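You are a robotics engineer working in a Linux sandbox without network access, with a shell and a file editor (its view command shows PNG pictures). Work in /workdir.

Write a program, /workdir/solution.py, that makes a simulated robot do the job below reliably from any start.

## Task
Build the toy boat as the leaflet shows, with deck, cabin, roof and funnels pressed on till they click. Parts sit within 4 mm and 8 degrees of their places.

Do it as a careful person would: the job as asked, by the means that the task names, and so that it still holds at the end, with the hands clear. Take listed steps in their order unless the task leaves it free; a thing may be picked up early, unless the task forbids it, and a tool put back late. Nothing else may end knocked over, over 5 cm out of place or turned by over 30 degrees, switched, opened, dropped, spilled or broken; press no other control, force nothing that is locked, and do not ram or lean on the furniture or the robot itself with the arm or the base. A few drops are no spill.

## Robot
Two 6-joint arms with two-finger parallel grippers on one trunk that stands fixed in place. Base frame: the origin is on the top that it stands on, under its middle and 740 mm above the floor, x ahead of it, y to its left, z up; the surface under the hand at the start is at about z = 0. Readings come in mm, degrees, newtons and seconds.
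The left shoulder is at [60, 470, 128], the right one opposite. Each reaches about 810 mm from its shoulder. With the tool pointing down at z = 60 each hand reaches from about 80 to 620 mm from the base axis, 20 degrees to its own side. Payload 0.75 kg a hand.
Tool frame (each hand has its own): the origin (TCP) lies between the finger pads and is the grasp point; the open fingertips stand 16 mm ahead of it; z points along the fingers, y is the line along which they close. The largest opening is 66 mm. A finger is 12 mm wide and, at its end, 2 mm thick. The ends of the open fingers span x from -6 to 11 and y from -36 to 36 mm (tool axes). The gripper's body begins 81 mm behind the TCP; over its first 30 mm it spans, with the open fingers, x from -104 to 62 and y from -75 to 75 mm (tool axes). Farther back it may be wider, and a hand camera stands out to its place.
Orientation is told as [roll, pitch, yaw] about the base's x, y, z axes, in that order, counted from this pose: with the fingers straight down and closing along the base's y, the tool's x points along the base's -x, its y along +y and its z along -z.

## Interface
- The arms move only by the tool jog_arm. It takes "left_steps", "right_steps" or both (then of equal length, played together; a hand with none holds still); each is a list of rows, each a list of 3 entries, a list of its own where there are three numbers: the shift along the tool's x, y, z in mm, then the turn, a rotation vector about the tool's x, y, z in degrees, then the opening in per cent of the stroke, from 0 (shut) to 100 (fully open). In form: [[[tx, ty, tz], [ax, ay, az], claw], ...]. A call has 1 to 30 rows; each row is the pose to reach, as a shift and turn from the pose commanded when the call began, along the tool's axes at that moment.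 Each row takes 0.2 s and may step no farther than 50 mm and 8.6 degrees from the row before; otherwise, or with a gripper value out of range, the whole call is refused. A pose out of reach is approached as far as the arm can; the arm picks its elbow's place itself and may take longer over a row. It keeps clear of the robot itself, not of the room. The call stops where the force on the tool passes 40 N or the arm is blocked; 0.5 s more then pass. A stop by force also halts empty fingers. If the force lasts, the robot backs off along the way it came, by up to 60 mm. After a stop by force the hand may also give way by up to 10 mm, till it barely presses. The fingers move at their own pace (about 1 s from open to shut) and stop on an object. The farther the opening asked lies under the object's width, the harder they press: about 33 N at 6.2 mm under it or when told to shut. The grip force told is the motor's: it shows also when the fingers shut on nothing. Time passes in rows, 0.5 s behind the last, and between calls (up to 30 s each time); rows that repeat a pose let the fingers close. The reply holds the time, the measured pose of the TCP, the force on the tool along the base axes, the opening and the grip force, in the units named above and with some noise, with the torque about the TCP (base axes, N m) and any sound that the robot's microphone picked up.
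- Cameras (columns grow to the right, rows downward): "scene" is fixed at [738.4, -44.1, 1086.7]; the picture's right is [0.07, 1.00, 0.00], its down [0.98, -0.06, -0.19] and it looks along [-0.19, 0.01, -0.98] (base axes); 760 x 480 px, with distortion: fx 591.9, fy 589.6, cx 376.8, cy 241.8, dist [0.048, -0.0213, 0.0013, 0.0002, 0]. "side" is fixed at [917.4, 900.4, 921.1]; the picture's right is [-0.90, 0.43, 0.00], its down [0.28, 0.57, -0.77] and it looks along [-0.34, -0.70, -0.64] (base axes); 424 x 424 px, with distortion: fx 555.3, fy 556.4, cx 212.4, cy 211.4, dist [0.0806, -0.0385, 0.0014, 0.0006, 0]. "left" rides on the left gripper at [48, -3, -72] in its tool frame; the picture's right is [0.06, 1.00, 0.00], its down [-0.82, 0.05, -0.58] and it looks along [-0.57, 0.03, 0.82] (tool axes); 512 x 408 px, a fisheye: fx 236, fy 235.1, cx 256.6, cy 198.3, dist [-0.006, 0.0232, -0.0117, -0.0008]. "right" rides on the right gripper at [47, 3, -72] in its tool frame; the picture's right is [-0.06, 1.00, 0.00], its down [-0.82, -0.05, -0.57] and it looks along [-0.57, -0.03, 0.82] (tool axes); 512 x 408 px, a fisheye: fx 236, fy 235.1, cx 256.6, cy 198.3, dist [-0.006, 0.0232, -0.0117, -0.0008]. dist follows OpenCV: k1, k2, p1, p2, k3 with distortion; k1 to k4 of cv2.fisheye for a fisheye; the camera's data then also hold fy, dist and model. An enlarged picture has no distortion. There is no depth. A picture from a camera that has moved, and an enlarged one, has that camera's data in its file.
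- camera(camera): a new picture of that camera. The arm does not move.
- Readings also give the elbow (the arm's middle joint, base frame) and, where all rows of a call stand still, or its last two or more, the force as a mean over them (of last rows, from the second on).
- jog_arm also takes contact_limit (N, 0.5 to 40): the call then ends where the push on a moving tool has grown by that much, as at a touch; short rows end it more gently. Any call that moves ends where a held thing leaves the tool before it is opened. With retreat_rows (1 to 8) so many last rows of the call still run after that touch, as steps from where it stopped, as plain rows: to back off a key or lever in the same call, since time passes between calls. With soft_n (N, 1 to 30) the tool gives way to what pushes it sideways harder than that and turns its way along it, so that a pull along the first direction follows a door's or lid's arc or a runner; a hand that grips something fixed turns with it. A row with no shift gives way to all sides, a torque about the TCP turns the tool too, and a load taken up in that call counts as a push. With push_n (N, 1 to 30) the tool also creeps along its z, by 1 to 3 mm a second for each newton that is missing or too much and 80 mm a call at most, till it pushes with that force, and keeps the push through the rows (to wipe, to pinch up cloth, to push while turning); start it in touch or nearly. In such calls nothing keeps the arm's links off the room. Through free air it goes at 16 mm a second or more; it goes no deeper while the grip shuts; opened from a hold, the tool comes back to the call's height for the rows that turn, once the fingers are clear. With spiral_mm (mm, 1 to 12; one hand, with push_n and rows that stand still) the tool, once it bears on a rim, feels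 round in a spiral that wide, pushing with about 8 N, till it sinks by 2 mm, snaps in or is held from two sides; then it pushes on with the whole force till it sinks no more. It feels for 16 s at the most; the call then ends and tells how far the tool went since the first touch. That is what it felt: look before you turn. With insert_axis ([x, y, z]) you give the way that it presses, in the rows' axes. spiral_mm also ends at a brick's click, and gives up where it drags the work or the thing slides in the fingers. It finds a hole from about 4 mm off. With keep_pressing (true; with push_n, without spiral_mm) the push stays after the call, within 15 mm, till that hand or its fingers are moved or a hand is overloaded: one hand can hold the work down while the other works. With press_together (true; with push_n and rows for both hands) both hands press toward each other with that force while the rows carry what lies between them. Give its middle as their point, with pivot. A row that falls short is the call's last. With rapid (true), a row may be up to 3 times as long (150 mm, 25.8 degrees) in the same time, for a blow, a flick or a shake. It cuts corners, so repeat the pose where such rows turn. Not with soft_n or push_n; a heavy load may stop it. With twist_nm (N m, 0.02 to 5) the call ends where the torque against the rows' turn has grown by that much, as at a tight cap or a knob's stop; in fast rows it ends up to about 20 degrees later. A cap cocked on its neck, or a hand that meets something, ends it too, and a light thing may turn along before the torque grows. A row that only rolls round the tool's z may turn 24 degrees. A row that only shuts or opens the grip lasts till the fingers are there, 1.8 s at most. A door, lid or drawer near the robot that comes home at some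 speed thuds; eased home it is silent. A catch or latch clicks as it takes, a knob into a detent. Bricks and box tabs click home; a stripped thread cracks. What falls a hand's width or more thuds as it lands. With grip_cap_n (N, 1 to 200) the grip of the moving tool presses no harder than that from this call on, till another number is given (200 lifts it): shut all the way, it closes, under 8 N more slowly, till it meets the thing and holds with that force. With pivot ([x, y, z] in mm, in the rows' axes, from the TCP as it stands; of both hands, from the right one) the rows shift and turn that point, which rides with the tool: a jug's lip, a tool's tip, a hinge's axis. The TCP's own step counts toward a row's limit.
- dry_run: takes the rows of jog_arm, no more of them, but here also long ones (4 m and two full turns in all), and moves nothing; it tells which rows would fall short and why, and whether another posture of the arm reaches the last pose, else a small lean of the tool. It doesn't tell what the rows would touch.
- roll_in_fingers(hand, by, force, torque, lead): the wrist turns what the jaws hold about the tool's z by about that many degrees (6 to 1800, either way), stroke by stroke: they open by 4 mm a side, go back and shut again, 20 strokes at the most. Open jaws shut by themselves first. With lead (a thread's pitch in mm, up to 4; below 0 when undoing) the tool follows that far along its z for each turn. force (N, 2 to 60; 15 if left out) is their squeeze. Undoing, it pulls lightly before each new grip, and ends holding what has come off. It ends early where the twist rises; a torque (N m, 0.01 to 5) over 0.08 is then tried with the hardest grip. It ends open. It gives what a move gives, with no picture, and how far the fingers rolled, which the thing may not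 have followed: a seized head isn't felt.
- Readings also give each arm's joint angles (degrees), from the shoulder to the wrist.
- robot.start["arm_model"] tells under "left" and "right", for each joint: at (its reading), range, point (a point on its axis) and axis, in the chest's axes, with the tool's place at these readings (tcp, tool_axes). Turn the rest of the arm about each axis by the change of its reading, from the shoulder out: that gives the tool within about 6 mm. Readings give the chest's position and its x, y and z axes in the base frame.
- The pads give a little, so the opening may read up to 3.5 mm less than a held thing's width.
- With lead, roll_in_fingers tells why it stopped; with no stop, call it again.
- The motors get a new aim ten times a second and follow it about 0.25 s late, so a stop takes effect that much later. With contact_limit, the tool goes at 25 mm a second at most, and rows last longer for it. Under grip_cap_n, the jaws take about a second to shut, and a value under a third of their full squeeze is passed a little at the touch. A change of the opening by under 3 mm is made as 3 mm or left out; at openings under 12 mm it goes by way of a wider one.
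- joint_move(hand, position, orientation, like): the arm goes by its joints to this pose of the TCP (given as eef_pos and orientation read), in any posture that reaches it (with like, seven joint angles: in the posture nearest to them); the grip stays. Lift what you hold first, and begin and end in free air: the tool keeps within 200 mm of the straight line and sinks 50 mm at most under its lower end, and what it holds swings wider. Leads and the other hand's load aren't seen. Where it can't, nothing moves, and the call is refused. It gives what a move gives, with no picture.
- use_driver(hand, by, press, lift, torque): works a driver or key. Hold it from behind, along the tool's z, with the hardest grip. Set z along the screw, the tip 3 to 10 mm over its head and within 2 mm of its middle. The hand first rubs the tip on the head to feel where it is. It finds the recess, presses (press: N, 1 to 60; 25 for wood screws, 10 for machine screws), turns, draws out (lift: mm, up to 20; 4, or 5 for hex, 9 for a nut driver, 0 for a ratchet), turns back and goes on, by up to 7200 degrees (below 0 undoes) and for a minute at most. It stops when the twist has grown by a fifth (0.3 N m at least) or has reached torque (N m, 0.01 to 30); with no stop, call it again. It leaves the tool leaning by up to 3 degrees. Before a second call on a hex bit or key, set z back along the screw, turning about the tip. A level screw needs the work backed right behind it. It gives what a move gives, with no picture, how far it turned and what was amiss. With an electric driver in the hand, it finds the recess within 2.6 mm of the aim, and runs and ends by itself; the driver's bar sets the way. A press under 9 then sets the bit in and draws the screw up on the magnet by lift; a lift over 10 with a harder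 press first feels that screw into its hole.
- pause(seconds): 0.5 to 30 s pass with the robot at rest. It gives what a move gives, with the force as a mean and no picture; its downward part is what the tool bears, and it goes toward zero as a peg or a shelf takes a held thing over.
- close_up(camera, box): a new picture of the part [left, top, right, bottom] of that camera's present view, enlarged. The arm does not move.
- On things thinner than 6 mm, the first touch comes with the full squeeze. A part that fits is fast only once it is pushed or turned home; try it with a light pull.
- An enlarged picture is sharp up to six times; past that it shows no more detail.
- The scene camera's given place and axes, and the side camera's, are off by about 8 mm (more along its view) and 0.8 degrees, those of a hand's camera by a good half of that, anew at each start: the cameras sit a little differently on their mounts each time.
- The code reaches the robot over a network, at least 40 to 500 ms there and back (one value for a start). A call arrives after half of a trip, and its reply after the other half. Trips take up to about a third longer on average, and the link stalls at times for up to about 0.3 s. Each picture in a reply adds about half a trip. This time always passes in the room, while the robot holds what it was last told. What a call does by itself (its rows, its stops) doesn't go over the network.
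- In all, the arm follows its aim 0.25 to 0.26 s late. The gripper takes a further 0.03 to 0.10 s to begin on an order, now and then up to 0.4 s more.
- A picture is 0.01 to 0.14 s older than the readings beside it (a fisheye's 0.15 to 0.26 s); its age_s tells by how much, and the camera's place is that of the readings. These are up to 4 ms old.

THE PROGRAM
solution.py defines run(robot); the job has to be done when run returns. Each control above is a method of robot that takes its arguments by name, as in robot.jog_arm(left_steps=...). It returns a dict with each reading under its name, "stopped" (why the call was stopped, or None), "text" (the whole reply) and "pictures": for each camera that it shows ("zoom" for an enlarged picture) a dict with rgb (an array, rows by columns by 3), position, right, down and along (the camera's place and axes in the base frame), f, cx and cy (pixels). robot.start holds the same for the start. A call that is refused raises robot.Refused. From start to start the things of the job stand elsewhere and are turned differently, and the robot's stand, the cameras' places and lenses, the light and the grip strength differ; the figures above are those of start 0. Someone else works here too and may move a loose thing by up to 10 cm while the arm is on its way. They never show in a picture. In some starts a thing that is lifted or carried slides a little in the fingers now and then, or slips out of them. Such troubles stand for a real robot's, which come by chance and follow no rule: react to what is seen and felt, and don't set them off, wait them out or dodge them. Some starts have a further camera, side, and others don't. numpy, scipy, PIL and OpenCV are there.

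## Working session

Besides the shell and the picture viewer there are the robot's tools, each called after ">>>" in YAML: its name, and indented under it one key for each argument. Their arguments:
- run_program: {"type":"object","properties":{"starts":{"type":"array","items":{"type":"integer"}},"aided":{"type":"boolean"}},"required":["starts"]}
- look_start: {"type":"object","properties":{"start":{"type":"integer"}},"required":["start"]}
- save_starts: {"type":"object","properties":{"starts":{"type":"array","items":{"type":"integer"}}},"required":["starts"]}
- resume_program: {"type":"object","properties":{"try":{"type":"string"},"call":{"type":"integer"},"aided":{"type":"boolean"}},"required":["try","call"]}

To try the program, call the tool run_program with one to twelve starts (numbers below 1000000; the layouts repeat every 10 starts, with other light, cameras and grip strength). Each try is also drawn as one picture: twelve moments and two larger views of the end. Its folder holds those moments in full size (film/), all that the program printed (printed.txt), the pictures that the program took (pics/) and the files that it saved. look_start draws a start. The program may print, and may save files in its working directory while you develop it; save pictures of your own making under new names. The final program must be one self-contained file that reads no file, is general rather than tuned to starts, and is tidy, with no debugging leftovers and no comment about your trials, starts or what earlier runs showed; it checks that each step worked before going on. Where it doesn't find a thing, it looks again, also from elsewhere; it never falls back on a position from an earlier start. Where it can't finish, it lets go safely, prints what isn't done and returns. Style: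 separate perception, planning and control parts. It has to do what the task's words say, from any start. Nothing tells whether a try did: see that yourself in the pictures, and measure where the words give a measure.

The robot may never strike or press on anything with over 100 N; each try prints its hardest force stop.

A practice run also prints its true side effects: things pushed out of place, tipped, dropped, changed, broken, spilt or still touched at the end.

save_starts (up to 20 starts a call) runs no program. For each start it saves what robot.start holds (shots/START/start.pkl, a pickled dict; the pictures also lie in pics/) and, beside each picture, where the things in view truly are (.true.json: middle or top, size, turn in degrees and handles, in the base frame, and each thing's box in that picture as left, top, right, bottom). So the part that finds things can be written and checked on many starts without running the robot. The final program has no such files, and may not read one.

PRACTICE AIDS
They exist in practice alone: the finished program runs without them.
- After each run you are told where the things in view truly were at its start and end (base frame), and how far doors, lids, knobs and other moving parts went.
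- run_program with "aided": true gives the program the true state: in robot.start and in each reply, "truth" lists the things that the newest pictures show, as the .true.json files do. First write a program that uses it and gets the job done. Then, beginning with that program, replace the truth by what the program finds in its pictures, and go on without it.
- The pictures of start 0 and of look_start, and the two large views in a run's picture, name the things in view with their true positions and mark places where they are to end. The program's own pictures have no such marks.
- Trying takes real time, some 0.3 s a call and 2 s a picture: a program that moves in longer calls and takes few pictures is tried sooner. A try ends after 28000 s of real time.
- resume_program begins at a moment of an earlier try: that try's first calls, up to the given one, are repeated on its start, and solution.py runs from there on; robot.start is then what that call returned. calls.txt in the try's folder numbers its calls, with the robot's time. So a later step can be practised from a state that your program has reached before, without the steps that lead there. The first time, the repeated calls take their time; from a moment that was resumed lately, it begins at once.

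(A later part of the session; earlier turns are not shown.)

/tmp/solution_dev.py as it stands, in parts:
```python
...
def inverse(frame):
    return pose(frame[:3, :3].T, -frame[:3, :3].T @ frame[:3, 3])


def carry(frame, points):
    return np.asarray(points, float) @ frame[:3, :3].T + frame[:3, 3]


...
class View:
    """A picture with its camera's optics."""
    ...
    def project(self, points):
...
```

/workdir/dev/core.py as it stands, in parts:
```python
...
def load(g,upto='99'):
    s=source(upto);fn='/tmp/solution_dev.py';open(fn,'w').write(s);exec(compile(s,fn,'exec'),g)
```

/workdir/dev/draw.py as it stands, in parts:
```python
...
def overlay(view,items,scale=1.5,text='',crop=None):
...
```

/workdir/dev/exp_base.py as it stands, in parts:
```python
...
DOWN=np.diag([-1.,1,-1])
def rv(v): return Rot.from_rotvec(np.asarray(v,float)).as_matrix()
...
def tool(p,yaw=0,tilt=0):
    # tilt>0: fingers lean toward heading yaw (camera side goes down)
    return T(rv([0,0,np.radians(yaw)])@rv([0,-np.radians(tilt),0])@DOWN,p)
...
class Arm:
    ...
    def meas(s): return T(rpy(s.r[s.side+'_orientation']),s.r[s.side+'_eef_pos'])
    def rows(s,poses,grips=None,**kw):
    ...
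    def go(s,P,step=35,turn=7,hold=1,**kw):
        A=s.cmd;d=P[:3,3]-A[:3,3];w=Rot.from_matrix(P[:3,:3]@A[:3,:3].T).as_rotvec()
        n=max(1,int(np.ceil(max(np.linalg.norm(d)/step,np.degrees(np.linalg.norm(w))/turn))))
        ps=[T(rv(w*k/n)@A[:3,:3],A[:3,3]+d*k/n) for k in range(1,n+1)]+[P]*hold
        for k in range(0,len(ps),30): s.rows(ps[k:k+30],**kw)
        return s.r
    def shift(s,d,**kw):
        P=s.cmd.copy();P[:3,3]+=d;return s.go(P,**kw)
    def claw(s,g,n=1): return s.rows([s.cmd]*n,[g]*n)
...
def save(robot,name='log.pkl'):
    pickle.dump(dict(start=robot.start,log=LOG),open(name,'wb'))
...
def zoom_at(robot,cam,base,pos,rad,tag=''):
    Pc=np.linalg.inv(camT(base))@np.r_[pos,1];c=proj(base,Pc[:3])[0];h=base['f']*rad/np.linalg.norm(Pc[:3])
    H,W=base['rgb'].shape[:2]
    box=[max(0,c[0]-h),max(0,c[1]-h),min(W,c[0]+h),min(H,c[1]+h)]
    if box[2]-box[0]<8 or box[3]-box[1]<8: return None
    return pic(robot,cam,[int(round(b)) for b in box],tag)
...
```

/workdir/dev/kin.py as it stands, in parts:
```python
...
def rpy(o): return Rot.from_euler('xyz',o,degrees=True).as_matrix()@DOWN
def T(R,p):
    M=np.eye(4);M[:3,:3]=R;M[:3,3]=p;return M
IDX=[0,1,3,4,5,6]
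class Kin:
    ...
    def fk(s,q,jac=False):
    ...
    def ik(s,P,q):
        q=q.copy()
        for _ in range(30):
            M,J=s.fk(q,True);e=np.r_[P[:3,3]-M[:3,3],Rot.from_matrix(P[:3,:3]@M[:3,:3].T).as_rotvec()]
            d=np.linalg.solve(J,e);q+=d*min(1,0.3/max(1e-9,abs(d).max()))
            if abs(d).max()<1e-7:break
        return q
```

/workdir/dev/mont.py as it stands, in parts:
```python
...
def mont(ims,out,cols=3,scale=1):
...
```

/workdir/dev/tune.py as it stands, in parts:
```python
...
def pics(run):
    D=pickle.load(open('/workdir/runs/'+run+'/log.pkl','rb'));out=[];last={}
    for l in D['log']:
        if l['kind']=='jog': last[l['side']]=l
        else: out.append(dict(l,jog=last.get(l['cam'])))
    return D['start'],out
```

```bash
cd /workdir; cat > dev/e4.py <<'EOF'
def run(robot):
    np.set_printoptions(suppress=True,precision=2,linewidth=200)
    R=Arm(robot,'right');K=Kin(robot.start,'right')
    def q(): return np.radians(R.r['right_joint angles'])[IDX]
    def st(tag):
        M=R.meas();qm=K.ik(M,q());qc=K.ik(R.cmd,q())
        print('%-8s t%.1f'%(tag,R.r['time_s']),'p',M[:3,3],'e',M[:3,3]-R.cmd[:3,3],'dq',np.degrees(qc-qm),'F',R.r['right_wrist_force'],R.r['stopped'] or '')
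    def wait(ts):
        for t in ts: R.r=robot.pause(seconds=t);st(' wait')
    R.go(tool([430,-160,120],45));R.claw(0,2);st('a');wait([.5,1,2,4,8,16])
    R.shift([0,0,-40]);st('down');wait([.5,1,2,4,8,16])
    R.shift([-20,-20,0]);st('back');wait([.5,1,2,4,8,16])
    for k in range(4): R.rows([R.cmd]);st('same')
    for k in range(4): R.shift([0,0,.01],hold=0);st('tiny');wait([4])
    for k in range(3): R.shift([-.7,.7,0],hold=0);st('lat');wait([2])
    R.shift([0,0,-50]);st('low');wait([2])
    for k in range(8): R.shift([0,0,-5],hold=1);st('press');wait([1])
    R.shift([0,0,50]);st('up');wait([2])
    base=R.cmd.copy()
    for lim in (2,4,8):
        ps=[]
        for k in range(1,26): P=R.cmd.copy();P[2,3]-=2*k;ps.append(P)
        R.rows(ps,contact_limit=lim);st('touch%d'%lim);print(R.r['text'][:400]);wait([1])
        R.cmd=R.meas();R.rows([R.cmd]*2);st('zero');R.shift([0,0,25]);st('up');wait([6])
    R.shift([0,0,-18]);st('near')
    R.rows([R.cmd]*10,push_n=10);st('push');print(R.r['text'][:500]);wait([1,2]);R.rows([R.cmd]*2);st('zero');R.shift([0,0,20]);st('up');wait([6])
    R.shift([0,0,60])
    save(robot)
EOF
cat dev/kin.py dev/exp_base.py dev/e4.py > solution.py
```

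```text
(no output)
```

>>> run_program:
  starts: [0]

```text
start 0: the program ran to its end; ended at 265 s after 83 calls; force stops 0; side effects: none; picture: runs/006_start0/film.png
truly, at the start (base frame, mm): boat hull middle [494.0, -88.0, 20.0], turned 85.0 degrees; ballast weight middle [594.0, -323.0, 15.0], turned 175.0 degrees; ballast weight middle [598.0, -274.0, 15.0], turned 175.0 degrees; paddle wheel axle middle [477.0, -285.0, 31.0], turned 175.0 degrees; boat mast middle [412.0, 262.0, 51.0], turned 97.0 degrees; toy captain middle [467.0, 268.0, 25.0], turned 97.0 degrees; orange lifebuoy middle [530.0, 268.0, 9.0], turned 97.0 degrees; white lifebuoy middle [594.0, 275.0, 9.0], turned 97.0 degrees; boat deck middle [498.0, -394.0, 22.0], turned 175.0 degrees; boat cabin middle [599.0, 168.0, 24.0], turned 97.0 degrees; cabin roof middle [520.0, 159.0, 15.0], turned 97.0 degrees; boat funnel middle [429.0, 123.0, 22.0], turned 97.0 degrees; boat funnel middle [422.0, 180.0, 22.0], turned 97.0 degrees; boat leaflet middle [196.0, 156.0, 133.0], turned 87.0 degrees; small red t-shirt middle [204.0, -254.0, 11.0], its own corners (two of the hem, then the upper outer ends) [[95.0, -281.0, 12.0], [95.0, -207.0, 8.0], [174.0, -188.0, 9.0], [176.0, -319.0, 11.0]], the middle of its top edge [92.0, -259.0, 8.0], 27% lying open; cabin parts tray middle [510.0, 203.0, 9.0], turned 97.0 degrees
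truly, at the end (base frame, mm): boat hull middle [494.0, -88.0, 20.0], turned 85.0 degrees; ballast weight middle [594.0, -323.0, 15.0], turned 175.0 degrees; ballast weight middle [598.0, -274.0, 15.0], turned 175.0 degrees; paddle wheel axle middle [477.0, -285.0, 31.0], turned 175.0 degrees; boat mast middle [412.0, 262.0, 51.0], turned 97.0 degrees; toy captain middle [467.0, 268.0, 25.0], turned 97.0 degrees; orange lifebuoy middle [530.0, 268.0, 9.0], turned 97.0 degrees; white lifebuoy middle [594.0, 275.0, 9.0], turned 97.0 degrees; boat deck middle [498.0, -394.0, 22.0], turned 175.0 degrees; boat cabin middle [599.0, 168.0, 24.0], turned 97.0 degrees; cabin roof middle [520.0, 159.0, 15.0], turned 97.0 degrees; boat funnel middle [429.0, 123.0, 22.0], turned 97.0 degrees; boat funnel middle [422.0, 180.0, 22.0], turned 97.0 degrees; boat leaflet middle [196.0, 156.0, 133.0], turned 87.0 degrees; deck parts tray middle [507.0, -342.0, 7.0], turned 85.0 degrees; small red t-shirt middle [204.0, -254.0, 11.0], its own corners (two of the hem, then the upper outer ends) [[95.0, -281.0, 12.0], [95.0, -207.0, 8.0], [174.0, -188.0, 9.0], [176.0, -319.0, 11.0]], the middle of its top edge [92.0, -259.0, 8.0], 27% lying open
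ait    t226.4 p [ 404.9 -178.9   57.5] e [ -2.6  -1.6 -10.6] dq [-0.07 -1.11 -0.37  0.03  0.08  0.02] F [1.5, 1.4, -3.4] 
touch8   t232.4 p [ 409.1 -175.8   26. ] e [1.6 1.5 7.9] dq [-0.02  0.88  0.19  0.02 -0.17 -0.04] F [1.0, 1.2, 2.2] 
time_s: 232.4
left_eef_pos: [329.6, 130.4, 241.0]
left_orientation: [0.5, 0.3, 0.0]
left_wrist_force: [-0.3, -0.5, -0.2]
left_torque: [-0.02, -0.02, -0.01]
left_grip_width: 66.0
left_grip_force: 0.0
left_joint angles: [51.6, 15.7, 0.0, 66.7, 0.0, 98.3, 51.5]
left_elbow: [146.0, 362.0, 400.9]
right_eef_pos: [409.1, -175.8, 26.0]
right_orientation: [0.2, -0.7, 45.0]
right_wrist_force: [1.0, 1.2, 2.2
 wait    t234.4 p [ 408.7 -176.    25.3] e [1.2 1.3 7.2] dq [-0.04  0.84  0.12  0.03 -0.15 -0.06] F [0.1, 1.4, 2.4] 
zero     t235.8 p [ 408.4 -176.4   24.4] e [-0.3 -0.4 -0.9] dq [ 0.01 -0.06 -0.1   0.01  0.05  0.01] F [-1.5, -1.3, 0.2] 
up       t237.2 p [ 403.2 -180.4   28.4] e [ -5.5  -4.4 -21.9] dq [-0.03 -2.2  -0.96  0.03  0.56  0.05] F [-1.3, -1.7, -3.5] 
 wait    t244.2 p [ 404.5 -179.3   31.6] e [ -4.2  -3.3 -18.7] dq [-0.02 -1.91 -0.76 -0.02  0.56  0.09] F [0.6, 0.4, -2.8] 
near     t245.6 p [ 409.4 -175.4   30.3] e [ 0.7  0.6 -2. ] dq [-0.01 -0.45  0.34  0.02 -0.09 -0.02] F [2.3, 1.4, 1.6] 
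push     t248.6 p [ 409.5 -175.3   14. ] e [  0.8   0.7 -18.3] dq [ 0.   -1.73 -0.99 -0.03  2.93  0.03] F [-1.4, -1.7, 10.8] 
time_s: 248.6
left_eef_pos: [329.6, 130.4, 241.0]
left_orientation: [0.5, 0.3, 0.0]
left_wrist_force: [-0.4, 0.2, 0.1]
left_mean force: [0.01, -0.19, 0.03]
left_torque: [-0.01, -0.03, 0.04]
left_grip_width: 66.0
left_grip_force: 0.0
left_joint angles: [51.6, 15.7, 0.0, 66.7, 0.0, 98.3, 51.5]
left_elbow: [146.0, 362.0, 400.9]
right_eef_pos: [409.5, -175.3, 14.0]
right_orientation: [0.2, -0.8, 45.0]
right_wrist_force: [-1.4, -1.7, 10.8]
right_mean force: [-0.89, -0.96, 10.02]
right_torque: [-0.03,
 wait    t250.6 p [ 409.5 -175.3   14. ] e [  0.8   0.7 -18.3] dq [ 0.01 -1.68 -1.09 -0.04  3.07  0.04] F [-0.5, -0.8, 6.5] 
 wait    t253.5 p [ 409.5 -175.3   14. ] e [  0.8   0.7 -18.3] dq [ 0.01 -1.68 -1.09 -0.04  3.07  0.04] F [0.0, 0.0, 8.0] 
zero     t254.9 p [ 409.5 -175.3   14. ] e [  0.8   0.7 -18.3] dq [ 0.01 -1.68 -1.09 -0.04  3.07  0.04] F [0.0, -1.0, 8.1] 
up       t256.3 p [ 404.  -179.8   15.5] e [ -4.7  -3.8 -36.8] dq [-0.   -3.35 -2.2  -0.04  3.54  0.03] F [-2.1, -1.4, -3.1] 
 wait    t263.3 p [ 405.1 -178.5   17.8] e [ -3.6  -2.5 -34.5] dq [-0.07 -3.23 -1.89  0.05  3.42  0.02] F [-0.1, -0.7, -2.6]
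```

```bash
cd /workdir; grep -v '^left_\|^right_\|^time_s' runs/006_start0/printed.txt | cut -c1-170; python - <<'EOF'
import pickle
D=pickle.load(open('/workdir/runs/006_start0/log.pkl','rb'))
for l in D['log']:
    if l['kw']: print(l['kw'],l['r']['stopped'],[k for k in l['r'] if not k.startswith(('left','right'))],l['r']['text'].split('chest axes')[-1][60:])
EOF
```

```text
a        t4.7 p [ 429.5 -159.5  123. ] e [-0.5  0.5  3. ] dq [ 0.05  0.39 -0.05 -0.34  0.04  0.11] F [-3.6, -3.4, -1.7] 
 wait    t6.2 p [ 429.6 -159.5  123. ] e [-0.4  0.5  3. ] dq [ 0.06  0.37 -0.03 -0.34  0.03  0.12] F [-3.7, -3.0, -0.3] 
 wait    t8.2 p [ 429.7 -159.5  122.9] e [-0.3  0.5  2.9] dq [ 0.07  0.35 -0.02 -0.34  0.03  0.13] F [-3.3, -1.8, -0.3] 
 wait    t11.2 p [ 429.8 -159.5  122.8] e [-0.2  0.5  2.8] dq [ 0.08  0.33 -0.   -0.34  0.04  0.13] F [-3.5, -2.0, -0.8] 
 wait    t16.2 p [ 430.  -159.5  122.5] e [0.  0.5 2.5] dq [ 0.05  0.23  0.12 -0.23 -0.06 -0.01] F [-2.5, -1.8, 0.4] 
 wait    t25.2 p [ 430.  -159.3  121.9] e [0.  0.7 1.9] dq [ 0.07  0.1   0.21 -0.32 -0.13  0.02] F [-1.1, -1.2, 0.3] 
 wait    t42.2 p [ 430.1 -159.6  120.7] e [0.1 0.4 0.7] dq [ 0.09 -0.06  0.24 -0.3  -0.2   0.04] F [-0.6, -0.4, -0.1] 
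down     t43.8 p [ 430.5 -159.6   87.6] e [0.5 0.4 7.6] dq [ 0.11  0.69  0.35 -0.26 -0.46  0.08] F [1.2, 0.9, 1.9] 
 wait    t45.2 p [ 430.2 -159.6   86.4] e [0.2 0.4 6.4] dq [ 0.08  0.6   0.26 -0.25 -0.38  0.05] F [-0.2, -0.7, 1.8] 
 wait    t47.2 p [ 430.4 -159.9   85.8] e [0.4 0.1 5.8] dq [ 0.12  0.51  0.3  -0.24 -0.43  0.08] F [-1.2, -0.6, 1.3] 
 wait    t50.2 p [ 430.1 -160.3   85.4] e [ 0.1 -0.3  5.4] dq [ 0.13  0.59  0.09 -0.24 -0.3   0.1 ] F [-0.4, -0.2, 0.0] 
 wait    t55.2 p [ 429.9 -160.2   84.4] e [-0.1 -0.2  4.4] dq [ 0.1   0.41  0.19 -0.23 -0.42  0.06] F [-1.4, -1.0, 0.7] 
 wait    t64.2 p [ 429.6 -160.3   83.1] e [-0.4 -0.3  3.1] dq [ 0.08  0.33  0.07 -0.22 -0.31  0.04] F [-0.6, -0.9, -0.6] 
 wait    t81.2 p [ 429.5 -160.6   81.7] e [-0.5 -0.6  1.7] dq [ 0.14  0.23 -0.05 -0.31 -0.21  0.13] F [-1.0, -0.5, 0.7] 
back     t82.6 p [ 408.8 -178.5   69.5] e [ -1.2   1.5 -10.5] dq [-0.13 -1.75  0.69 -0.27 -0.57 -0.05] F [5.7, 5.2, -0.7] 
 wait    t84.1 p [ 408.7 -179.    69.3] e [ -1.3   1.  -10.7] dq [-0.09 -1.69  0.55 -0.27 -0.49 -0.1 ] F [5.0, 5.1, -0.1] 
 wait    t86.1 p [ 408.9 -179.4   69.6] e [ -1.1   0.6 -10.4] dq [-0.04 -1.65  0.55 -0.27 -0.53 -0.05] F [5.3, 4.1, -0.2] 
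 wait    t89.1 p [ 408.8 -179.7   69.9] e [ -1.2   0.3 -10.1] dq [-0.01 -1.52  0.39 -0.28 -0.41 -0.02] F [4.2, 2.7, -0.8] 
 wait    t94.1 p [ 408.7 -179.9   70.6] e [-1.3  0.1 -9.4] dq [ 0.   -1.37  0.3  -0.29 -0.36 -0.  ] F [3.1, 2.3, -0.3] 
 wait    t103.1 p [ 408.9 -180.1   72.1] e [-1.1 -0.1 -7.9] dq [ 0.05 -1.14  0.24 -0.31 -0.32 -0.05] F [1.3, 2.6, -0.8] 
 wait    t120.1 p [ 409.2 -180.2   74.4] e [-0.8 -0.2 -5.6] dq [ 0.05 -0.82  0.19 -0.23 -0.29 -0.07] F [0.5, 0.2, -0.8] 
same     t121.3 p [ 409.2 -180.2   74.5] e [-0.8 -0.2 -5.5] dq [ 0.05 -0.82  0.2  -0.23 -0.3  -0.07] F [1.6, 0.8, -0.2] 
same     t122.5 p [ 409.2 -180.2   74.6] e [-0.8 -0.2 -5.4] dq [ 0.05 -0.75  0.1  -0.24 -0.18 -0.07] F [1.1, 1.1, 0.0] 
same     t123.7 p [ 409.2 -180.2   74.8] e [-0.8 -0.2 -5.2] dq [ 0.05 -0.73  0.12 -0.24 -0.21 -0.07] F [1.6, 1.1, -1.4] 
same     t124.9 p [ 409.3 -180.2   74.9] e [-0.7 -0.2 -5.1] dq [ 0.06 -0.74  0.16 -0.24 -0.24 -0.06] F [0.9, -0.1, -0.4] 
tiny     t126.1 p [ 409.4 -180.1   75. ] e [-0.6  -0.1  -5.01] dq [ 0.06 -0.76  0.21 -0.24 -0.27 -0.06] F [0.9, 1.4, -0.6] 
 wait    t131.1 p [ 409.4 -180.    75.4] e [-0.6   0.   -4.61] dq [ 0.06 -0.68  0.16 -0.25 -0.2  -0.06] F [0.7, 0.6, -0.4] 
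tiny     t132.2 p [ 409.6 -180.2   75.4] e [-0.4  -0.2  -4.62] dq [ 0.09 -0.69  0.17 -0.25 -0.2  -0.03] F [0.6, 0.6, -0.3] 
 wait    t137.2 p [ 409.6 -180.2   75.7] e [-0.4  -0.2  -4.32] dq [ 0.09 -0.67  0.2  -0.25 -0.25 -0.03] F [2.1, 0.2, 0.1] 
tiny     t138.4 p [ 409.6 -180.2   75.8] e [-0.4  -0.2  -4.23] dq [ 0.09 -0.66  0.2  -0.25 -0.27 -0.03] F [1.3, 0.4, -0.4] 
 wait    t143.4 p [ 409.7 -180.1   76.2] e [-0.3  -0.1  -3.83] dq [ 0.09 -0.6   0.18 -0.26 -0.21 -0.02] F [1.2, 1.2, 0.2] 
tiny     t144.6 p [ 409.7 -180.1   76.2] e [-0.3  -0.1  -3.84] dq [ 0.09 -0.6   0.18 -0.26 -0.21 -0.02] F [0.8, 1.0, -0.2] 
 wait    t149.6 p [ 409.7 -180.1   76.5] e [-0.3  -0.1  -3.54] dq [ 0.09 -0.58  0.21 -0.26 -0.26 -0.02] F [1.3, 0.8, -0.4] 
lat      t150.8 p [ 409.7 -180.1   76.6] e [ 0.4  -0.8  -3.44] dq [ 0.22 -0.59  0.25 -0.26 -0.28  0.1 ] F [1.4, -0.1, 0.3] 
 wait    t153.8 p [ 409.5 -179.9   76.7] e [ 0.2  -0.6  -3.34] dq [ 0.18 -0.58  0.25 -0.26 -0.3   0.17] F [1.5, 1.1, -1.1] 
lat      t155.0 p [ 409.4 -179.9   77. ] e [ 0.8  -1.3  -3.04] dq [ 0.3  -0.49  0.18 -0.27 -0.21  0.29] F [1.4, 1.0, -0.6] 
 wait    t158.0 p [ 409.3 -179.7   77.1] e [ 0.7  -1.1  -2.94] dq [ 0.27 -0.5   0.2  -0.27 -0.23  0.26] F [1.7, -0.5, -0.1] 
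lat      t159.2 p [ 408.2 -178.7   77.1] e [ 0.3  -0.8  -2.94] dq [ 0.21 -0.48  0.17 -0.27 -0.22  0.3 ] F [0.7, 0.4, -1.5] 
 wait    t162.2 p [ 408.1 -178.5   77.3] e [ 0.2  -0.6  -2.74] dq [ 0.19 -0.47  0.2  -0.27 -0.26  0.28] F [0.5, 0.6, -0.2] 
low      t163.8 p [ 411.1 -176.4   37.6] e [3.2  1.5  7.56] dq [ 0.23  0.47  0.81 -0.29 -0.61  0.36] F [1.0, 0.7, 2.0] 
 wait    t166.8 p [ 410.3 -176.8   36.3] e [2.4  1.1  6.26] dq [ 0.2   0.45  0.57 -0.28 -0.44  0.33] F [0.4, 0.0, 3.3] 
press    t168.2 p [ 409.9 -176.    32.3] e [2.   1.9  7.26] dq [ 0.09  0.58  0.57 -0.3  -0.47  0.23] F [1.3, -0.4, 2.3] 
 wait    t170.3 p [ 409.6 -176.4   31.5] e [1.7  1.5  6.46] dq [ 0.1   0.53  0.48 -0.29 -0.43  0.34] F [1.0, 0.4, 3.0] 
press    t171.7 p [ 409.5 -176.3   27.3] e [1.6  1.6  7.26] dq [ 0.09  0.62  0.51 -0.29 -0.55  0.32] F [1.5, 0.2, 2.7] 
 wait    t173.7 p [ 409.1 -176.6   26.8] e [1.2  1.3  6.76] dq [ 0.08  0.6   0.43 -0.28 -0.55  0.31] F [0.9, 0.4, 1.4] 
press    t175.1 p [ 409.4 -176.3   22.3] e [1.5  1.6  7.26] dq [ 0.08  0.71  0.36 -0.3  -0.39  0.33] F [0.2, 0.0, 3.0] 
 wait    t177.1 p [ 409.  -176.4   21.7] e [1.1  1.5  6.66] dq [ 0.06  0.66  0.32 -0.29 -0.39  0.3 ] F [0.2, -0.1, 1.8] 
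press    t178.4 p [ 410.1 -175.6   17.3] e [2.2  2.3  7.26] dq [ 0.07  0.5   0.72 -0.29 -0.64  0.31] F [1.4, 0.8, 2.5] 
 wait    t180.4 p [ 409.4 -175.9   16.7] e [1.5  2.   6.66] dq [ 0.04  0.57  0.48 -0.29 -0.46  0.29] F [0.3, 0.0, 2.4] 
press    t181.8 p [ 410.2 -175.5   14.3] e [2.3  2.4  9.26] dq [ 0.07  0.74  0.75 -0.3  -0.81  0.32] F [-0.3, -1.3, 10.6] 
 wait    t183.8 p [ 410.2 -175.5   14.3] e [2.3  2.4  9.26] dq [ 0.07  0.74  0.75 -0.3  -0.81  0.32] F [-1.4, -1.4, 11.4] 
press    t185.2 p [ 410.2 -175.6   14.2] e [ 2.3   2.3  14.16] dq [ 0.08  1.24  0.96 -0.3  -1.52  0.23] F [-1.7, -2.4, 20.4] 
 wait    t187.2 p [ 410.2 -175.6   14.2] e [ 2.3   2.3  14.16] dq [ 0.08  1.3   0.86 -0.31 -1.37  0.24] F [-2.4, -2.6, 19.5] 
press    t188.7 p [ 410.2 -175.6   14.2] e [ 2.3   2.3  19.16] dq [ 0.05  1.93  0.86 -0.22 -1.8   0.16] F [-7.3, -6.3, 27.3] 
 wait    t190.7 p [ 410.1 -175.6   14.2] e [ 2.2   2.3  19.16] dq [ 0.04  1.99  0.74 -0.23 -1.65  0.16] F [-7.1, -5.4, 26.9] 
press    t192.1 p [ 410.1 -175.6   14.2] e [ 2.2   2.3  24.16] dq [ 0.05  2.57  0.85 -0.24 -2.23  0.17] F [-10.1, -9.1, 34.9] 
 wait    t194.1 p [ 410.1 -175.6   14.2] e [ 2.2   2.3  24.16] dq [ 0.05  2.63  0.75 -0.25 -2.09  0.18] F [-10.3, -9.7, 35.3] 
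up       t195.7 p [ 404.  -180.2   24.7] e [ -3.9   -2.3  -15.34] dq [ 0.   -1.79 -0.27 -0.25  0.03  0.11] F [-0.2, -0.3, -2.7] 
 wait    t198.7 p [ 404.7 -179.3   26.5] e [ -3.2   -1.4  -13.54] dq [-0.01 -1.63 -0.14 -0.28  0.04  0.11] F [0.8, 1.2, -3.3] 
STOP stopped in row 4 (right hand): the force on the tool changed by as much as was asked; the commanded pose now lies on the row's line, as far along as the tool got
touch2   t200.5 p [ 406.6 -177.8   26.4] e [-1.3   0.1  36.36] dq [-0.02  3.16  2.5  -0.25 -6.58  0.09] F [4.1, 3.3, 0.1] stopped in row 4 (right hand): the force on the 
righ
 wait    t202.5 p [ 407.4 -177.1   25.2] e [-0.5   0.8  35.16] dq [-0.    3.16  2.23 -0.3  -5.82  0.14] F [2.4, 3.4, -0.5] 
zero     t203.9 p [ 407.3 -177.3   25.1] e [-0.1 -0.2 -0.1] dq [ 0.01 -0.03  0.03  0.01 -0.1   0.  ] F [3.2, 2.4, 0.5] 
up       t205.3 p [ 403.2 -180.1   40. ] e [ -4.2  -3.  -10.2] dq [-0.06 -0.73 -0.94  0.02  0.37  0.04] F [0.2, -0.4, -2.8] 
 wait    t212.3 p [ 404.7 -179.1   43.1] e [-2.7 -2.  -7.1] dq [-0.02 -0.54 -0.6  -0.02  0.23 -0.01] F [1.1, 1.3, -2.7] 
STOP stopped in row 6 (right hand): the force on the tool changed by as much as was asked; the commanded pose now lies on the row's line, as far along as the tool got
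touch4   t214.6 p [ 407.7 -177.1   43.3] e [ 0.3  0.  43.1] dq [ 0.03  4.02  2.42 -0.   -6.24  0.  ] F [3.4, 1.7, 1.5] stopped in row 6 (right hand): the force on the too
ri
 wait    t216.6 p [ 407.5 -177.3   43.1] e [ 0.1 -0.2 42.9] dq [ 0.04  4.05  2.33 -0.   -6.18  0.01] F [0.6, 1.1, -0.4] 
zero     t218.0 p [ 407.4 -177.4   43. ] e [-0.1 -0.1 -0.1] dq [ 0.    0.02 -0.05 -0.    0.03  0.  ] F [0.9, 0.7, -0.8] 
up       t219.4 p [ 403.6 -180.1   54.1] e [ -3.9  -2.8 -14. ] dq [-0.03 -1.32 -0.76 -0.04  0.26  0.09] F [-0.3, 0.1, -4.2] 
 wait    t226.4 p [ 404.9 -178.9   57.5] e [ -2.6  -1.6 -10.6] dq [-0.07 -1.11 -0.37  0.03  0.08  0.02] F [1.5, 1.4, -3.4] 
touch8   t232.4 p [ 409.1 -175.8   26. ] e [1.6 1.5 7.9] dq [-0.02  0.88  0.19  0.02 -0.17 -0.04] F [1.0, 1.2, 2.2] 
 wait    t234.4 p [ 408.7 -176.    25.3] e [1.2 1.3 7.2] dq [-0.04  0.84  0.12  0.03 -0.15 -0.06] F [0.1, 1.4, 2.4] 
zero     t235.8 p [ 408.4 -176.4   24.4] e [-0.3 -0.4 -0.9] dq [ 0.01 -0.06 -0.1   0.01  0.05  0.01] F [-1.5, -1.3, 0.2] 
up       t237.2 p [ 403.2 -180.4   28.4] e [ -5.5  -4.4 -21.9] dq [-0.03 -2.2  -0.96  0.03  0.56  0.05] F [-1.3, -1.7, -3.5] 
 wait    t244.2 p [ 404.5 -179.3   31.6] e [ -4.2  -3.3 -18.7] dq [-0.02 -1.91 -0.76 -0.02  0.56  0.09] F [0.6, 0.4, -2.8] 
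near     t245.6 p [ 409.4 -175.4   30.3] e [ 0.7  0.6 -2. ] dq [-0.01 -0.45  0.34  0.02 -0.09 -0.02] F [2.3, 1.4, 1.6] 
push     t248.6 p [ 409.5 -175.3   14. ] e [  0.8   0.7 -18.3] dq [ 0.   -1.73 -0.99 -0.03  2.93  0.03] F [-1.4, -1.7, 10.8] 
 wait    t250.6 p [ 409.5 -175.3   14. ] e [  0.8   0.7 -18.3] dq [ 0.01 -1.68 -1.09 -0.04  3.07  0.04] F [-0.5, -0.8, 6.5] 
 wait    t253.5 p [ 409.5 -175.3   14. ] e [  0.8   0.7 -18.3] dq [ 0.01 -1.68 -1.09 -0.04  3.07  0.04] F [0.0, 0.0, 8.0] 
zero     t254.9 p [ 409.5 -175.3   14. ] e [  0.8   0.7 -18.3] dq [ 0.01 -1.68 -1.09 -0.04  3.07  0.04] F [0.0, -1.0, 8.1] 
up       t256.3 p [ 404.  -179.8   15.5] e [ -4.7  -3.8 -36.8] dq [-0.   -3.35 -2.2  -0.04  3.54  0.03] F [-2.1, -1.4, -3.1] 
 wait    t263.3 p [ 405.1 -178.5   17.8] e [ -3.6  -2.5 -34.5] dq [-0.07 -3.23 -1.89  0.05  3.42  0.02] F [-0.1, -0.7, -2.6] 
{'contact_limit': 2} stopped in row 4 (right hand): the force on the tool changed by as much as was asked; the commanded pose now lies on the row's line, as far along as the tool got ['stopped', 'text', 'time_s', 'chest position', 'chest axes', 'stopped in row 4 (right hand)'] d in row 4 (right hand): the force on the tool changed by as much as was asked; the commanded pose now lies on the row's line, as far along as the tool got
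{'contact_limit': 4} stopped in row 6 (right hand): the force on the tool changed by as much as was asked; the commanded pose now lies on the row's line, as far along as the tool got ['stopped', 'text', 'time_s', 'chest position', 'chest axes', 'stopped in row 6 (right hand)'] d in row 6 (right hand): the force on the tool changed by as much as was asked; the commanded pose now lies on the row's line, as far along as the tool got
{'contact_limit': 8} None ['stopped', 'text', 'time_s', 'chest position', 'chest axes'] 
{'push_n': 10} None ['stopped', 'text', 'time_s', 'chest position', 'chest axes'] , 1.0]]
```

```bash
cd /workdir; cat > dev/an3.py <<'EOF'
import sys;sys.path.insert(0,'/workdir/dev')
from kin import *
import pickle
np.set_printoptions(suppress=True,precision=2,linewidth=200)
for run in ('003_start5','004_start5','005_start4','005_start7','006_start0'):
    D=pickle.load(open(f'/workdir/runs/{run}/log.pkl','rb'))
    for side in ('right','left'):
        K=Kin(D['start'],side);E=[];TAU=[];DQ=[];Q=[];prev=None
        for l in D['log']:
            if l['kind']!='jog' or l['side']!=side: continue
            if l['kw']: break
            r=l['r'];q=np.radians(r[side+'_joint angles'])[IDX];M=T(rpy(r[side+'_orientation']),r[side+'_eef_pos'])
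            F,J=K.fk(q,True);e=K.ik(F@np.linalg.inv(M)@l['cmd'],q)-q
            tau=-J.T@np.r_[r[side+'_wrist_force'],1000*np.array(r[side+'_torque'])]/1000
            if prev is not None: E.append(np.degrees(e));TAU.append(tau);DQ.append(np.degrees(q-prev));Q.append(np.degrees(q))
            prev=q
        if len(E)<10: continue
        E,TAU,DQ,Q=map(np.array,(E,TAU,DQ,Q))
        print(run,side,len(E))
        fits=[np.polyfit(E[:,j],TAU[:,j],1) for j in range(6)]
        print('  k Nm/deg',np.array([f[0] for f in fits]),'tau0',np.array([f[1] for f in fits]),'res',np.array([np.std(TAU[:,j]-np.polyval(fits[j],E[:,j])) for j in range(6)]))
        for sg in(1,-1):
            print('  dir',sg,' '.join('%5.2f±%.2f(%d)'%(E[m,j].mean(),E[m,j].std(),m.sum()) if m.sum() else '      -      ' for j in range(6) for m in [DQ[:,j]*sg>0.8]))
print(D['start']['arm_model'])
EOF
python dev/an3.py
```

```text
003_start5 right 116
  k Nm/deg [ 0.2  -0.3   2.25  0.08 -1.06  0.02] tau0 [ 0.   -0.4  -0.27  0.04 -0.03 -0.01] res [0.31 0.75 1.25 0.13 1.14 0.02]
  dir 1  0.28±0.20(16)  0.74±0.22(13)  0.24±0.45(27) -0.38±0.35(18)  0.39±0.30(18)  0.49±0.21(18)
  dir -1  0.15±0.24(21) -1.19±0.69(22) -0.81±0.37(16) -0.56±0.26(20)  0.02±0.30(21)  0.25±0.38(22)
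004_start5 right 336
  k Nm/deg [0.35 0.25 1.09 0.03 1.15 0.02] tau0 [-0.02 -0.01 -0.29  0.02 -0.01 -0.  ] res [0.25 0.56 1.02 0.11 0.6  0.02]
  dir 1       -             -             -             -             -             -      
  dir -1       -             -             -             -             -             -      
005_start4 right 24
  k Nm/deg [ 0.01 -0.42  1.28  0.12  0.95  0.05] tau0 [ 0.03 -0.76 -0.51  0.05  0.06 -0.01] res [0.29 0.69 1.8  0.1  1.35 0.03]
  dir 1  0.22±0.09(8)  0.15±0.28(8)  0.46±0.26(7) -0.73±0.00(1) -0.02±0.38(9)  0.39±0.22(5)
  dir -1  0.09±0.20(5) -1.60±0.47(6) -0.06±0.49(10) -0.28±0.00(1) -0.18±0.38(8) -0.01±0.19(13)
005_start4 left 88
  k Nm/deg [ 0.7   0.02  0.27  0.   -0.26  0.02] tau0 [-0.1  -0.35 -0.19 -0.   -0.11  0.01] res [0.26 0.94 1.58 0.11 1.16 0.02]
  dir 1  0.22±0.15(14)  0.46±1.41(25)  0.46±0.43(36)       -        0.34±1.10(39)  0.36±0.15(21)
  dir -1 -0.10±0.07(6) -1.73±0.44(22) -0.79±2.18(36)  0.03±0.00(1) -0.36±0.31(38) -0.31±0.14(8)
005_start7 right 24
  k Nm/deg [ 0.63 -0.21  1.79 -0.   -0.01  0.05] tau0 [-0.09 -0.62 -0.39 -0.01  0.02 -0.02] res [0.26 0.63 1.62 0.11 1.37 0.03]
  dir 1  0.25±0.08(8)  0.30±0.18(8)  0.29±0.29(7) -0.82±0.00(1) -0.04±0.24(9)  0.39±0.16(5)
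  dir -1  0.09±0.18(5) -1.79±0.57(7) -0.11±0.37(11) -0.20±0.00(1) -0.13±0.34(8)  0.00±0.29(13)
005_start7 left 88
  k Nm/deg [ 0.3  -0.27  0.62  0.11 -0.67  0.02] tau0 [-0.03 -0.42 -0.17  0.02 -0.09 -0.  ] res [0.28 0.86 1.76 0.11 1.46 0.02]
  dir 1  0.19±0.12(15)  0.04±1.03(25)  0.83±0.41(33)       -       -0.12±0.71(39)  0.38±0.16(21)
  dir -1 -0.09±0.08(7) -2.06±0.64(20)  0.08±1.48(38)  0.42±0.00(1) -0.57±0.29(37) -0.38±0.17(8)
006_start0 right 24
  k Nm/deg [ 0.26  2.95  3.39 -0.89  1.46  0.11] tau0 [ 0.11  1.72 -0.42 -0.18  0.62 -0.01] res [0.18 2.12 0.61 0.08 0.53 0.02]
  dir 1       -        0.58±0.11(2)  0.61±0.19(3)       -        0.03±0.00(1)       -      
  dir -1       -       -1.28±0.47(2) -0.27±0.00(1)       -       -0.50±0.08(5)       -      
{'left': {'at': [51.53, 15.84, 0.0, 66.41, 0.02, 98.55, 51.49], 'range': [[-175.0, 175.0], [-104.0, 70.0], [0.0, 0.0], [2.0, 178.0], [-175.0, 175.0], [-105.0, 126.0], [-175.0, 175.0]], 'point': [[60.0, 470.0, -48.0], [60.0, 470.0, 0.0], [60.0, 470.0, 0.0], [146.6, 361.1, 272.4], [269.9, 205.9, 299.4], [331.5, 128.3, 312.9], [330.6, 129.5, 208.1]], 'axis': [[0.0, 0.0, -1.0], [0.7829, 0.6221, 0.0], [0.0, 0.0, 0.0], [0.7829, 0.6221, 0.0], [-0.6165, 0.7757, -0.1349], [0.7829, 0.6221, -0.0003], [0.0089, -0.0108, 0.9999]], 'slides': [False, False, False, False, False, False, False], 'tcp': [329.8, 130.5, 113.1], 'tool_axes': [[-1.0, -0.0001, 0.0081], [0.0, 0.9999, 0.0108], [-0.0081, 0.0108, -0.9999]]}, 'right': {'at': [51.77, 16.38, 0.0, 69.62, -0.08, 94.71, 51.66], 'range': [[-175.0, 175.0], [-104.0, 70.0], [0.0, 0.0], [2.0, 178.0], [-175.0, 175.0], [-105.0, 126.0], [-175.0, 175.0]], 'point': [[60.0, -470.0, -48.0], [60.0, -470.0, 0.0], [60.0, -470.0, 0.0], [147.7, -358.7, 271.1], [271.2, -202.0, 285.1], [332.9, -123.6, 292.0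], [332.2, -124.7, 187.3]], 'axis': [[0.0, 0.0, 1.0], [-0.7855, 0.6189, 0.0], [0.0, 0.0, 0.0], [-0.7855, 0.6189, 0.0], [0.6173, 0.7836, 0.0699], [-0.7854, 0.6189, -0.0014], [-0.0064, -0.0105, -0.9999]], 'slides': [False, False, False, False, False, False, False], 'tcp': [331.7, -125.7, 92.3], 'tool_axes': [[-1.0, -0.001, 0.0057], [-0.001, 0.9999, -0.0105], [-0.0056, -0.0105, -0.9999]]}}
```

```bash
cd /workdir; cat > dev/e5.py <<'EOF'
def run(robot):
    np.set_printoptions(suppress=True,precision=2,linewidth=200)
    R=Arm(robot,'right');L=Arm(robot,'left');K=Kin(robot.start,'right')
    def q(): return np.radians(R.r['right_joint angles'])[IDX]
    def st(tag):
        M=R.meas();qm=K.ik(M,q());qc=K.ik(R.cmd,q())
        print('%-8s t%.1f'%(tag,R.r['time_s']),'p',M[:3,3],'e',M[:3,3]-R.cmd[:3,3],'dq',np.degrees(qc-qm),'F',R.r['right_wrist_force'],R.r['stopped'] or '')
    def jm(P):
        R.r=robot.joint_move(hand='right',position=P[:3,3].tolist(),orientation=Rot.from_matrix(P[:3,:3]@DOWN).as_euler('xyz',degrees=True).tolist(),like=R.r['right_joint angles']);R.cmd=P.copy()
    L.go(tool([330,560,260],0))
    st('0');jm(R.cmd);st('jm');print(R.r['text'][-300:].split('chest axes')[-1]);R.r=robot.pause(seconds=30);st('wait')
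    print(robot.dry_run(right_steps=[[[-300,300,0],[0,0,0],100]])['text'][-600:])
    jm(tool([430,-160,160],45));st('jm2');R.r=robot.pause(seconds=30);R.r=robot.pause(seconds=30);st('wait')
    rng=np.random.default_rng(0);q0=K.ik(R.cmd,q());q0=K.ik(tool([430,-110,130],45),q0)
    for k in range(60):
        R.go(K.fk(q0+np.radians(rng.uniform(-3,3,6))),hold=1)
    b=robot.start['pictures']['scene'];s=robot.start['pictures']['side']
    for yaw,tilt,g in ((45,75,100),(135,0,100),(45,0,100),(-25,0,100),(-25,0,30)):
        P=tool([480,-60,200],yaw,tilt)
        if tilt: P=tool([520,-20,200],yaw,tilt)@T(rv([0,0,np.pi/2]),[0,0,0])
        else: P=tool([400,-130,120],yaw,0)
        R.go(P,hold=2);R.claw(g);c=(P@[0,0,-70,1])[:3]
        zoom_at(robot,'scene',b,c,130,'g');zoom_at(robot,'side',s,c,130,'g')
    save(robot)
EOF
cat dev/kin.py dev/exp_base.py dev/e5.py > solution.py
```

```text
(no output)
```

>>> run_program:
  starts: [0]

```text
start 0: the program ran to its end; ended at 226 s after 87 calls; force stops 0; side effects: none; picture: runs/007_start0/film.png
truly, at the start (base frame, mm): boat hull middle [494.0, -88.0, 20.0], turned 85.0 degrees; ballast weight middle [594.0, -323.0, 15.0], turned 175.0 degrees; ballast weight middle [598.0, -274.0, 15.0], turned 175.0 degrees; paddle wheel axle middle [477.0, -285.0, 31.0], turned 175.0 degrees; boat mast middle [412.0, 262.0, 51.0], turned 97.0 degrees; toy captain middle [467.0, 268.0, 25.0], turned 97.0 degrees; orange lifebuoy middle [530.0, 268.0, 9.0], turned 97.0 degrees; white lifebuoy middle [594.0, 275.0, 9.0], turned 97.0 degrees; boat deck middle [498.0, -394.0, 22.0], turned 175.0 degrees; boat cabin middle [599.0, 168.0, 24.0], turned 97.0 degrees; cabin roof middle [520.0, 159.0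, 15.0], turned 97.0 degrees; boat funnel middle [429.0, 123.0, 22.0], turned 97.0 degrees; boat funnel middle [422.0, 180.0, 22.0], turned 97.0 degrees; boat leaflet middle [196.0, 156.0, 133.0], turned 87.0 degrees; small red t-shirt middle [204.0, -254.0, 11.0], its own corners (two of the hem, then the upper outer ends) [[95.0, -281.0, 12.0], [95.0, -207.0, 8.0], [174.0, -188.0, 9.0], [176.0, -319.0, 11.0]], the middle of its top edge [92.0, -259.0, 8.0], 27% lying open; cabin parts tray middle [510.0, 203.0, 9.0], turned 97.0 degrees
truly, at the end (base frame, mm): boat hull middle [494.0, -88.0, 20.0], turned 85.0 degrees; ballast weight middle [594.0, -323.0, 15.0], turned 175.0 degrees; ballast weight middle [598.0, -274.0, 15.0], turned 175.0 degrees; paddle wheel axle middle [477.0, -285.0, 31.0], turned 175.0 degrees; boat mast middle [412.0, 262.0, 51.0], turned 97.0 degrees; toy captain middle [467.0, 268.0, 25.0], turned 97.0 degrees; orange lifebuoy middle [530.0, 268.0, 9.0], turned 97.0 degrees; white lifebuoy middle [594.0, 275.0, 9.0], turned 97.0 degrees; boat deck middle [498.0, -394.0, 22.0], turned 175.0 degrees; boat cabin middle [599.0, 168.0, 24.0], turned 97.0 degrees; cabin roof middle [520.0, 159.0, 15.0], turned 97.0 degrees; boat funnel middle [429.0, 123.0, 22.0], turned 97.0 degrees; boat funnel middle [422.0, 180.0, 22.0], turned 97.0 degrees; small red t-shirt middle [204.0, -254.0, 11.0], its own corners (two of the hem, then the upper outer ends) [[95.0, -281.0, 12.0], [95.0, -207.0, 8.0], [174.0, -188.0, 9.0], [176.0, -319.0, 11.0]], the middle of its top edge [92.0, -259.0, 8.0], 27% lying open; deck parts tray middle [507.0, -342.0, 7.0], turned 85.0 degrees; boat leaflet middle [196.0, 156.0, 133.0], turned 87.0 degrees
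0        t0.0 p [ 331.8 -125.8  220.4] e [0. 0. 0.] dq [0. 0. 0. 0. 0. 0.] F [0.4, 0.5, 0.5] 
jm       t4.8 p [ 332.1 -125.5  219.6] e [ 0.3  0.3 -0.8] dq [ 0.01 -0.19  0.12 -0.02 -0.08 -0.09] F [0.2, 0.0, 1.1] 
: [[1.0, 0.0, 0.0], [0.0, 1.0, 0.0], [0.0, 0.0, 1.0]]
wait     t35.8 p [ 332.  -125.9  214.4] e [ 0.2 -0.1 -6. ] dq [ 0.05 -0.63 -0.23 -0.04 -0.06 -0.05] F [-0.9, -0.5, 0.7] 
right hand would fall short: row 1 (row 1: the arm is stretched; short by 335.0 mm and 0.0 degrees; no clear posture reaches the last pose from here)
jm2      t38.2 p [ 426.  -160.9  153.8] e [-4.  -0.9 -6.2] dq [-0.27 -0.27 -0.76  0.11 -0.27 -0.37] F [-5.2, -4.8, -0.8] 
wait     t100.2 p [ 428.9 -160.4  150.5] e [-1.1 -0.4 -9.5] dq [-0.09 -0.81 -0.51  0.1   0.13 -0.29] F [0.0, -0.2, 0.3]
```

```bash
cd /workdir; cat > dev/an4.py <<'EOF'
import sys;sys.path.insert(0,'/workdir/dev')
from tune import *
from kin import Kin,IDX,T
D=pickle.load(open(f'/workdir/runs/007_start0/log.pkl','rb'));side='right'
K=Kin(D['start'],side);E=[];DQ=[];prev=None;TAU=[]
for l in [l for l in D['log'] if l['kind']=='jog' and l['side']==side][:60]:
    r=l['r'];q=np.radians(r[side+'_joint angles'])[IDX];M=T(rpy(r[side+'_orientation']),r[side+'_eef_pos'])
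    F,J=K.fk(q,True);e=K.ik(F@np.linalg.inv(M)@l['cmd'],q)-q
    if prev is not None: E.append(np.degrees(e));DQ.append(np.degrees(q-prev));TAU.append(-J.T@np.r_[r[side+'_wrist_force'],1000*np.array(r[side+'_torque'])]/1000)
    prev=q
E,DQ,TAU=map(np.array,(E,DQ,TAU))
for sg in(1,-1):
    print('  dir',sg,' '.join('%5.2f±%.2f(%d)'%(E[m,j].mean(),E[m,j].std(),m.sum()) for j in range(6) for m in [DQ[:,j]*sg>0.5]))
    print('  tau',sg,' '.join('%5.2f±%.2f(%d)'%(TAU[m,j].mean(),TAU[m,j].std(),m.sum()) for j in range(6) for m in [DQ[:,j]*sg>0.5]))
st,P=pics('007_start0');ims=[]
J=None
for l in D['log']:
    if l['kind']=='jog': J=l;continue
    v=View(l['pic']);r=J['r'];M=inverse(v.told)@T(rpy(r['right_orientation']),r['right_eef_pos']);im=overlay(v,[],1)
    def line(a,b,c): cv2.line(im,*[tuple(v.project(carry(M,p)).round().astype(int).tolist()) for p in (a,b)],c,1,cv2.LINE_AA)
    for z in (-81,-111):
        for a,b in (((-104,-75),(62,-75)),((62,-75),(62,75)),((62,75),(-104,75)),((-104,75),(-104,-75))): line((*a,z),(*b,z),(0,255,0))
    line((0,0,16),(0,0,-200),(0,0,255));line((47,0,-72),(47-11,0,-72+16),(255,255,0));line((0,0,0),(30,0,0),(0,0,255))
    ims.append(im)
mont(ims[0::2],'v/a.png',3,.9);mont(ims[1::2],'v/b.png',3,1)
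EOF
python dev/an4.py
```

```text
  dir 1  0.16±0.11(26) -0.26±0.27(13) -0.04±0.46(25)  0.18±0.13(21)  0.24±0.24(19)  0.17±0.20(22)
  tau 1  0.08±0.24(26)  0.16±1.14(13)  1.39±0.91(25)  0.05±0.11(21) -0.04±1.13(19)  0.01±0.02(22)
  dir -1 -0.16±0.11(25) -2.73±0.23(12) -0.94±0.42(22) -0.08±0.11(27) -0.19±0.29(23) -0.20±0.17(25)
  tau -1 -0.13±0.26(25) -0.82±0.97(12) -1.55±0.78(22) -0.06±0.08(27) -0.08±1.07(23) -0.01±0.02(25)
```

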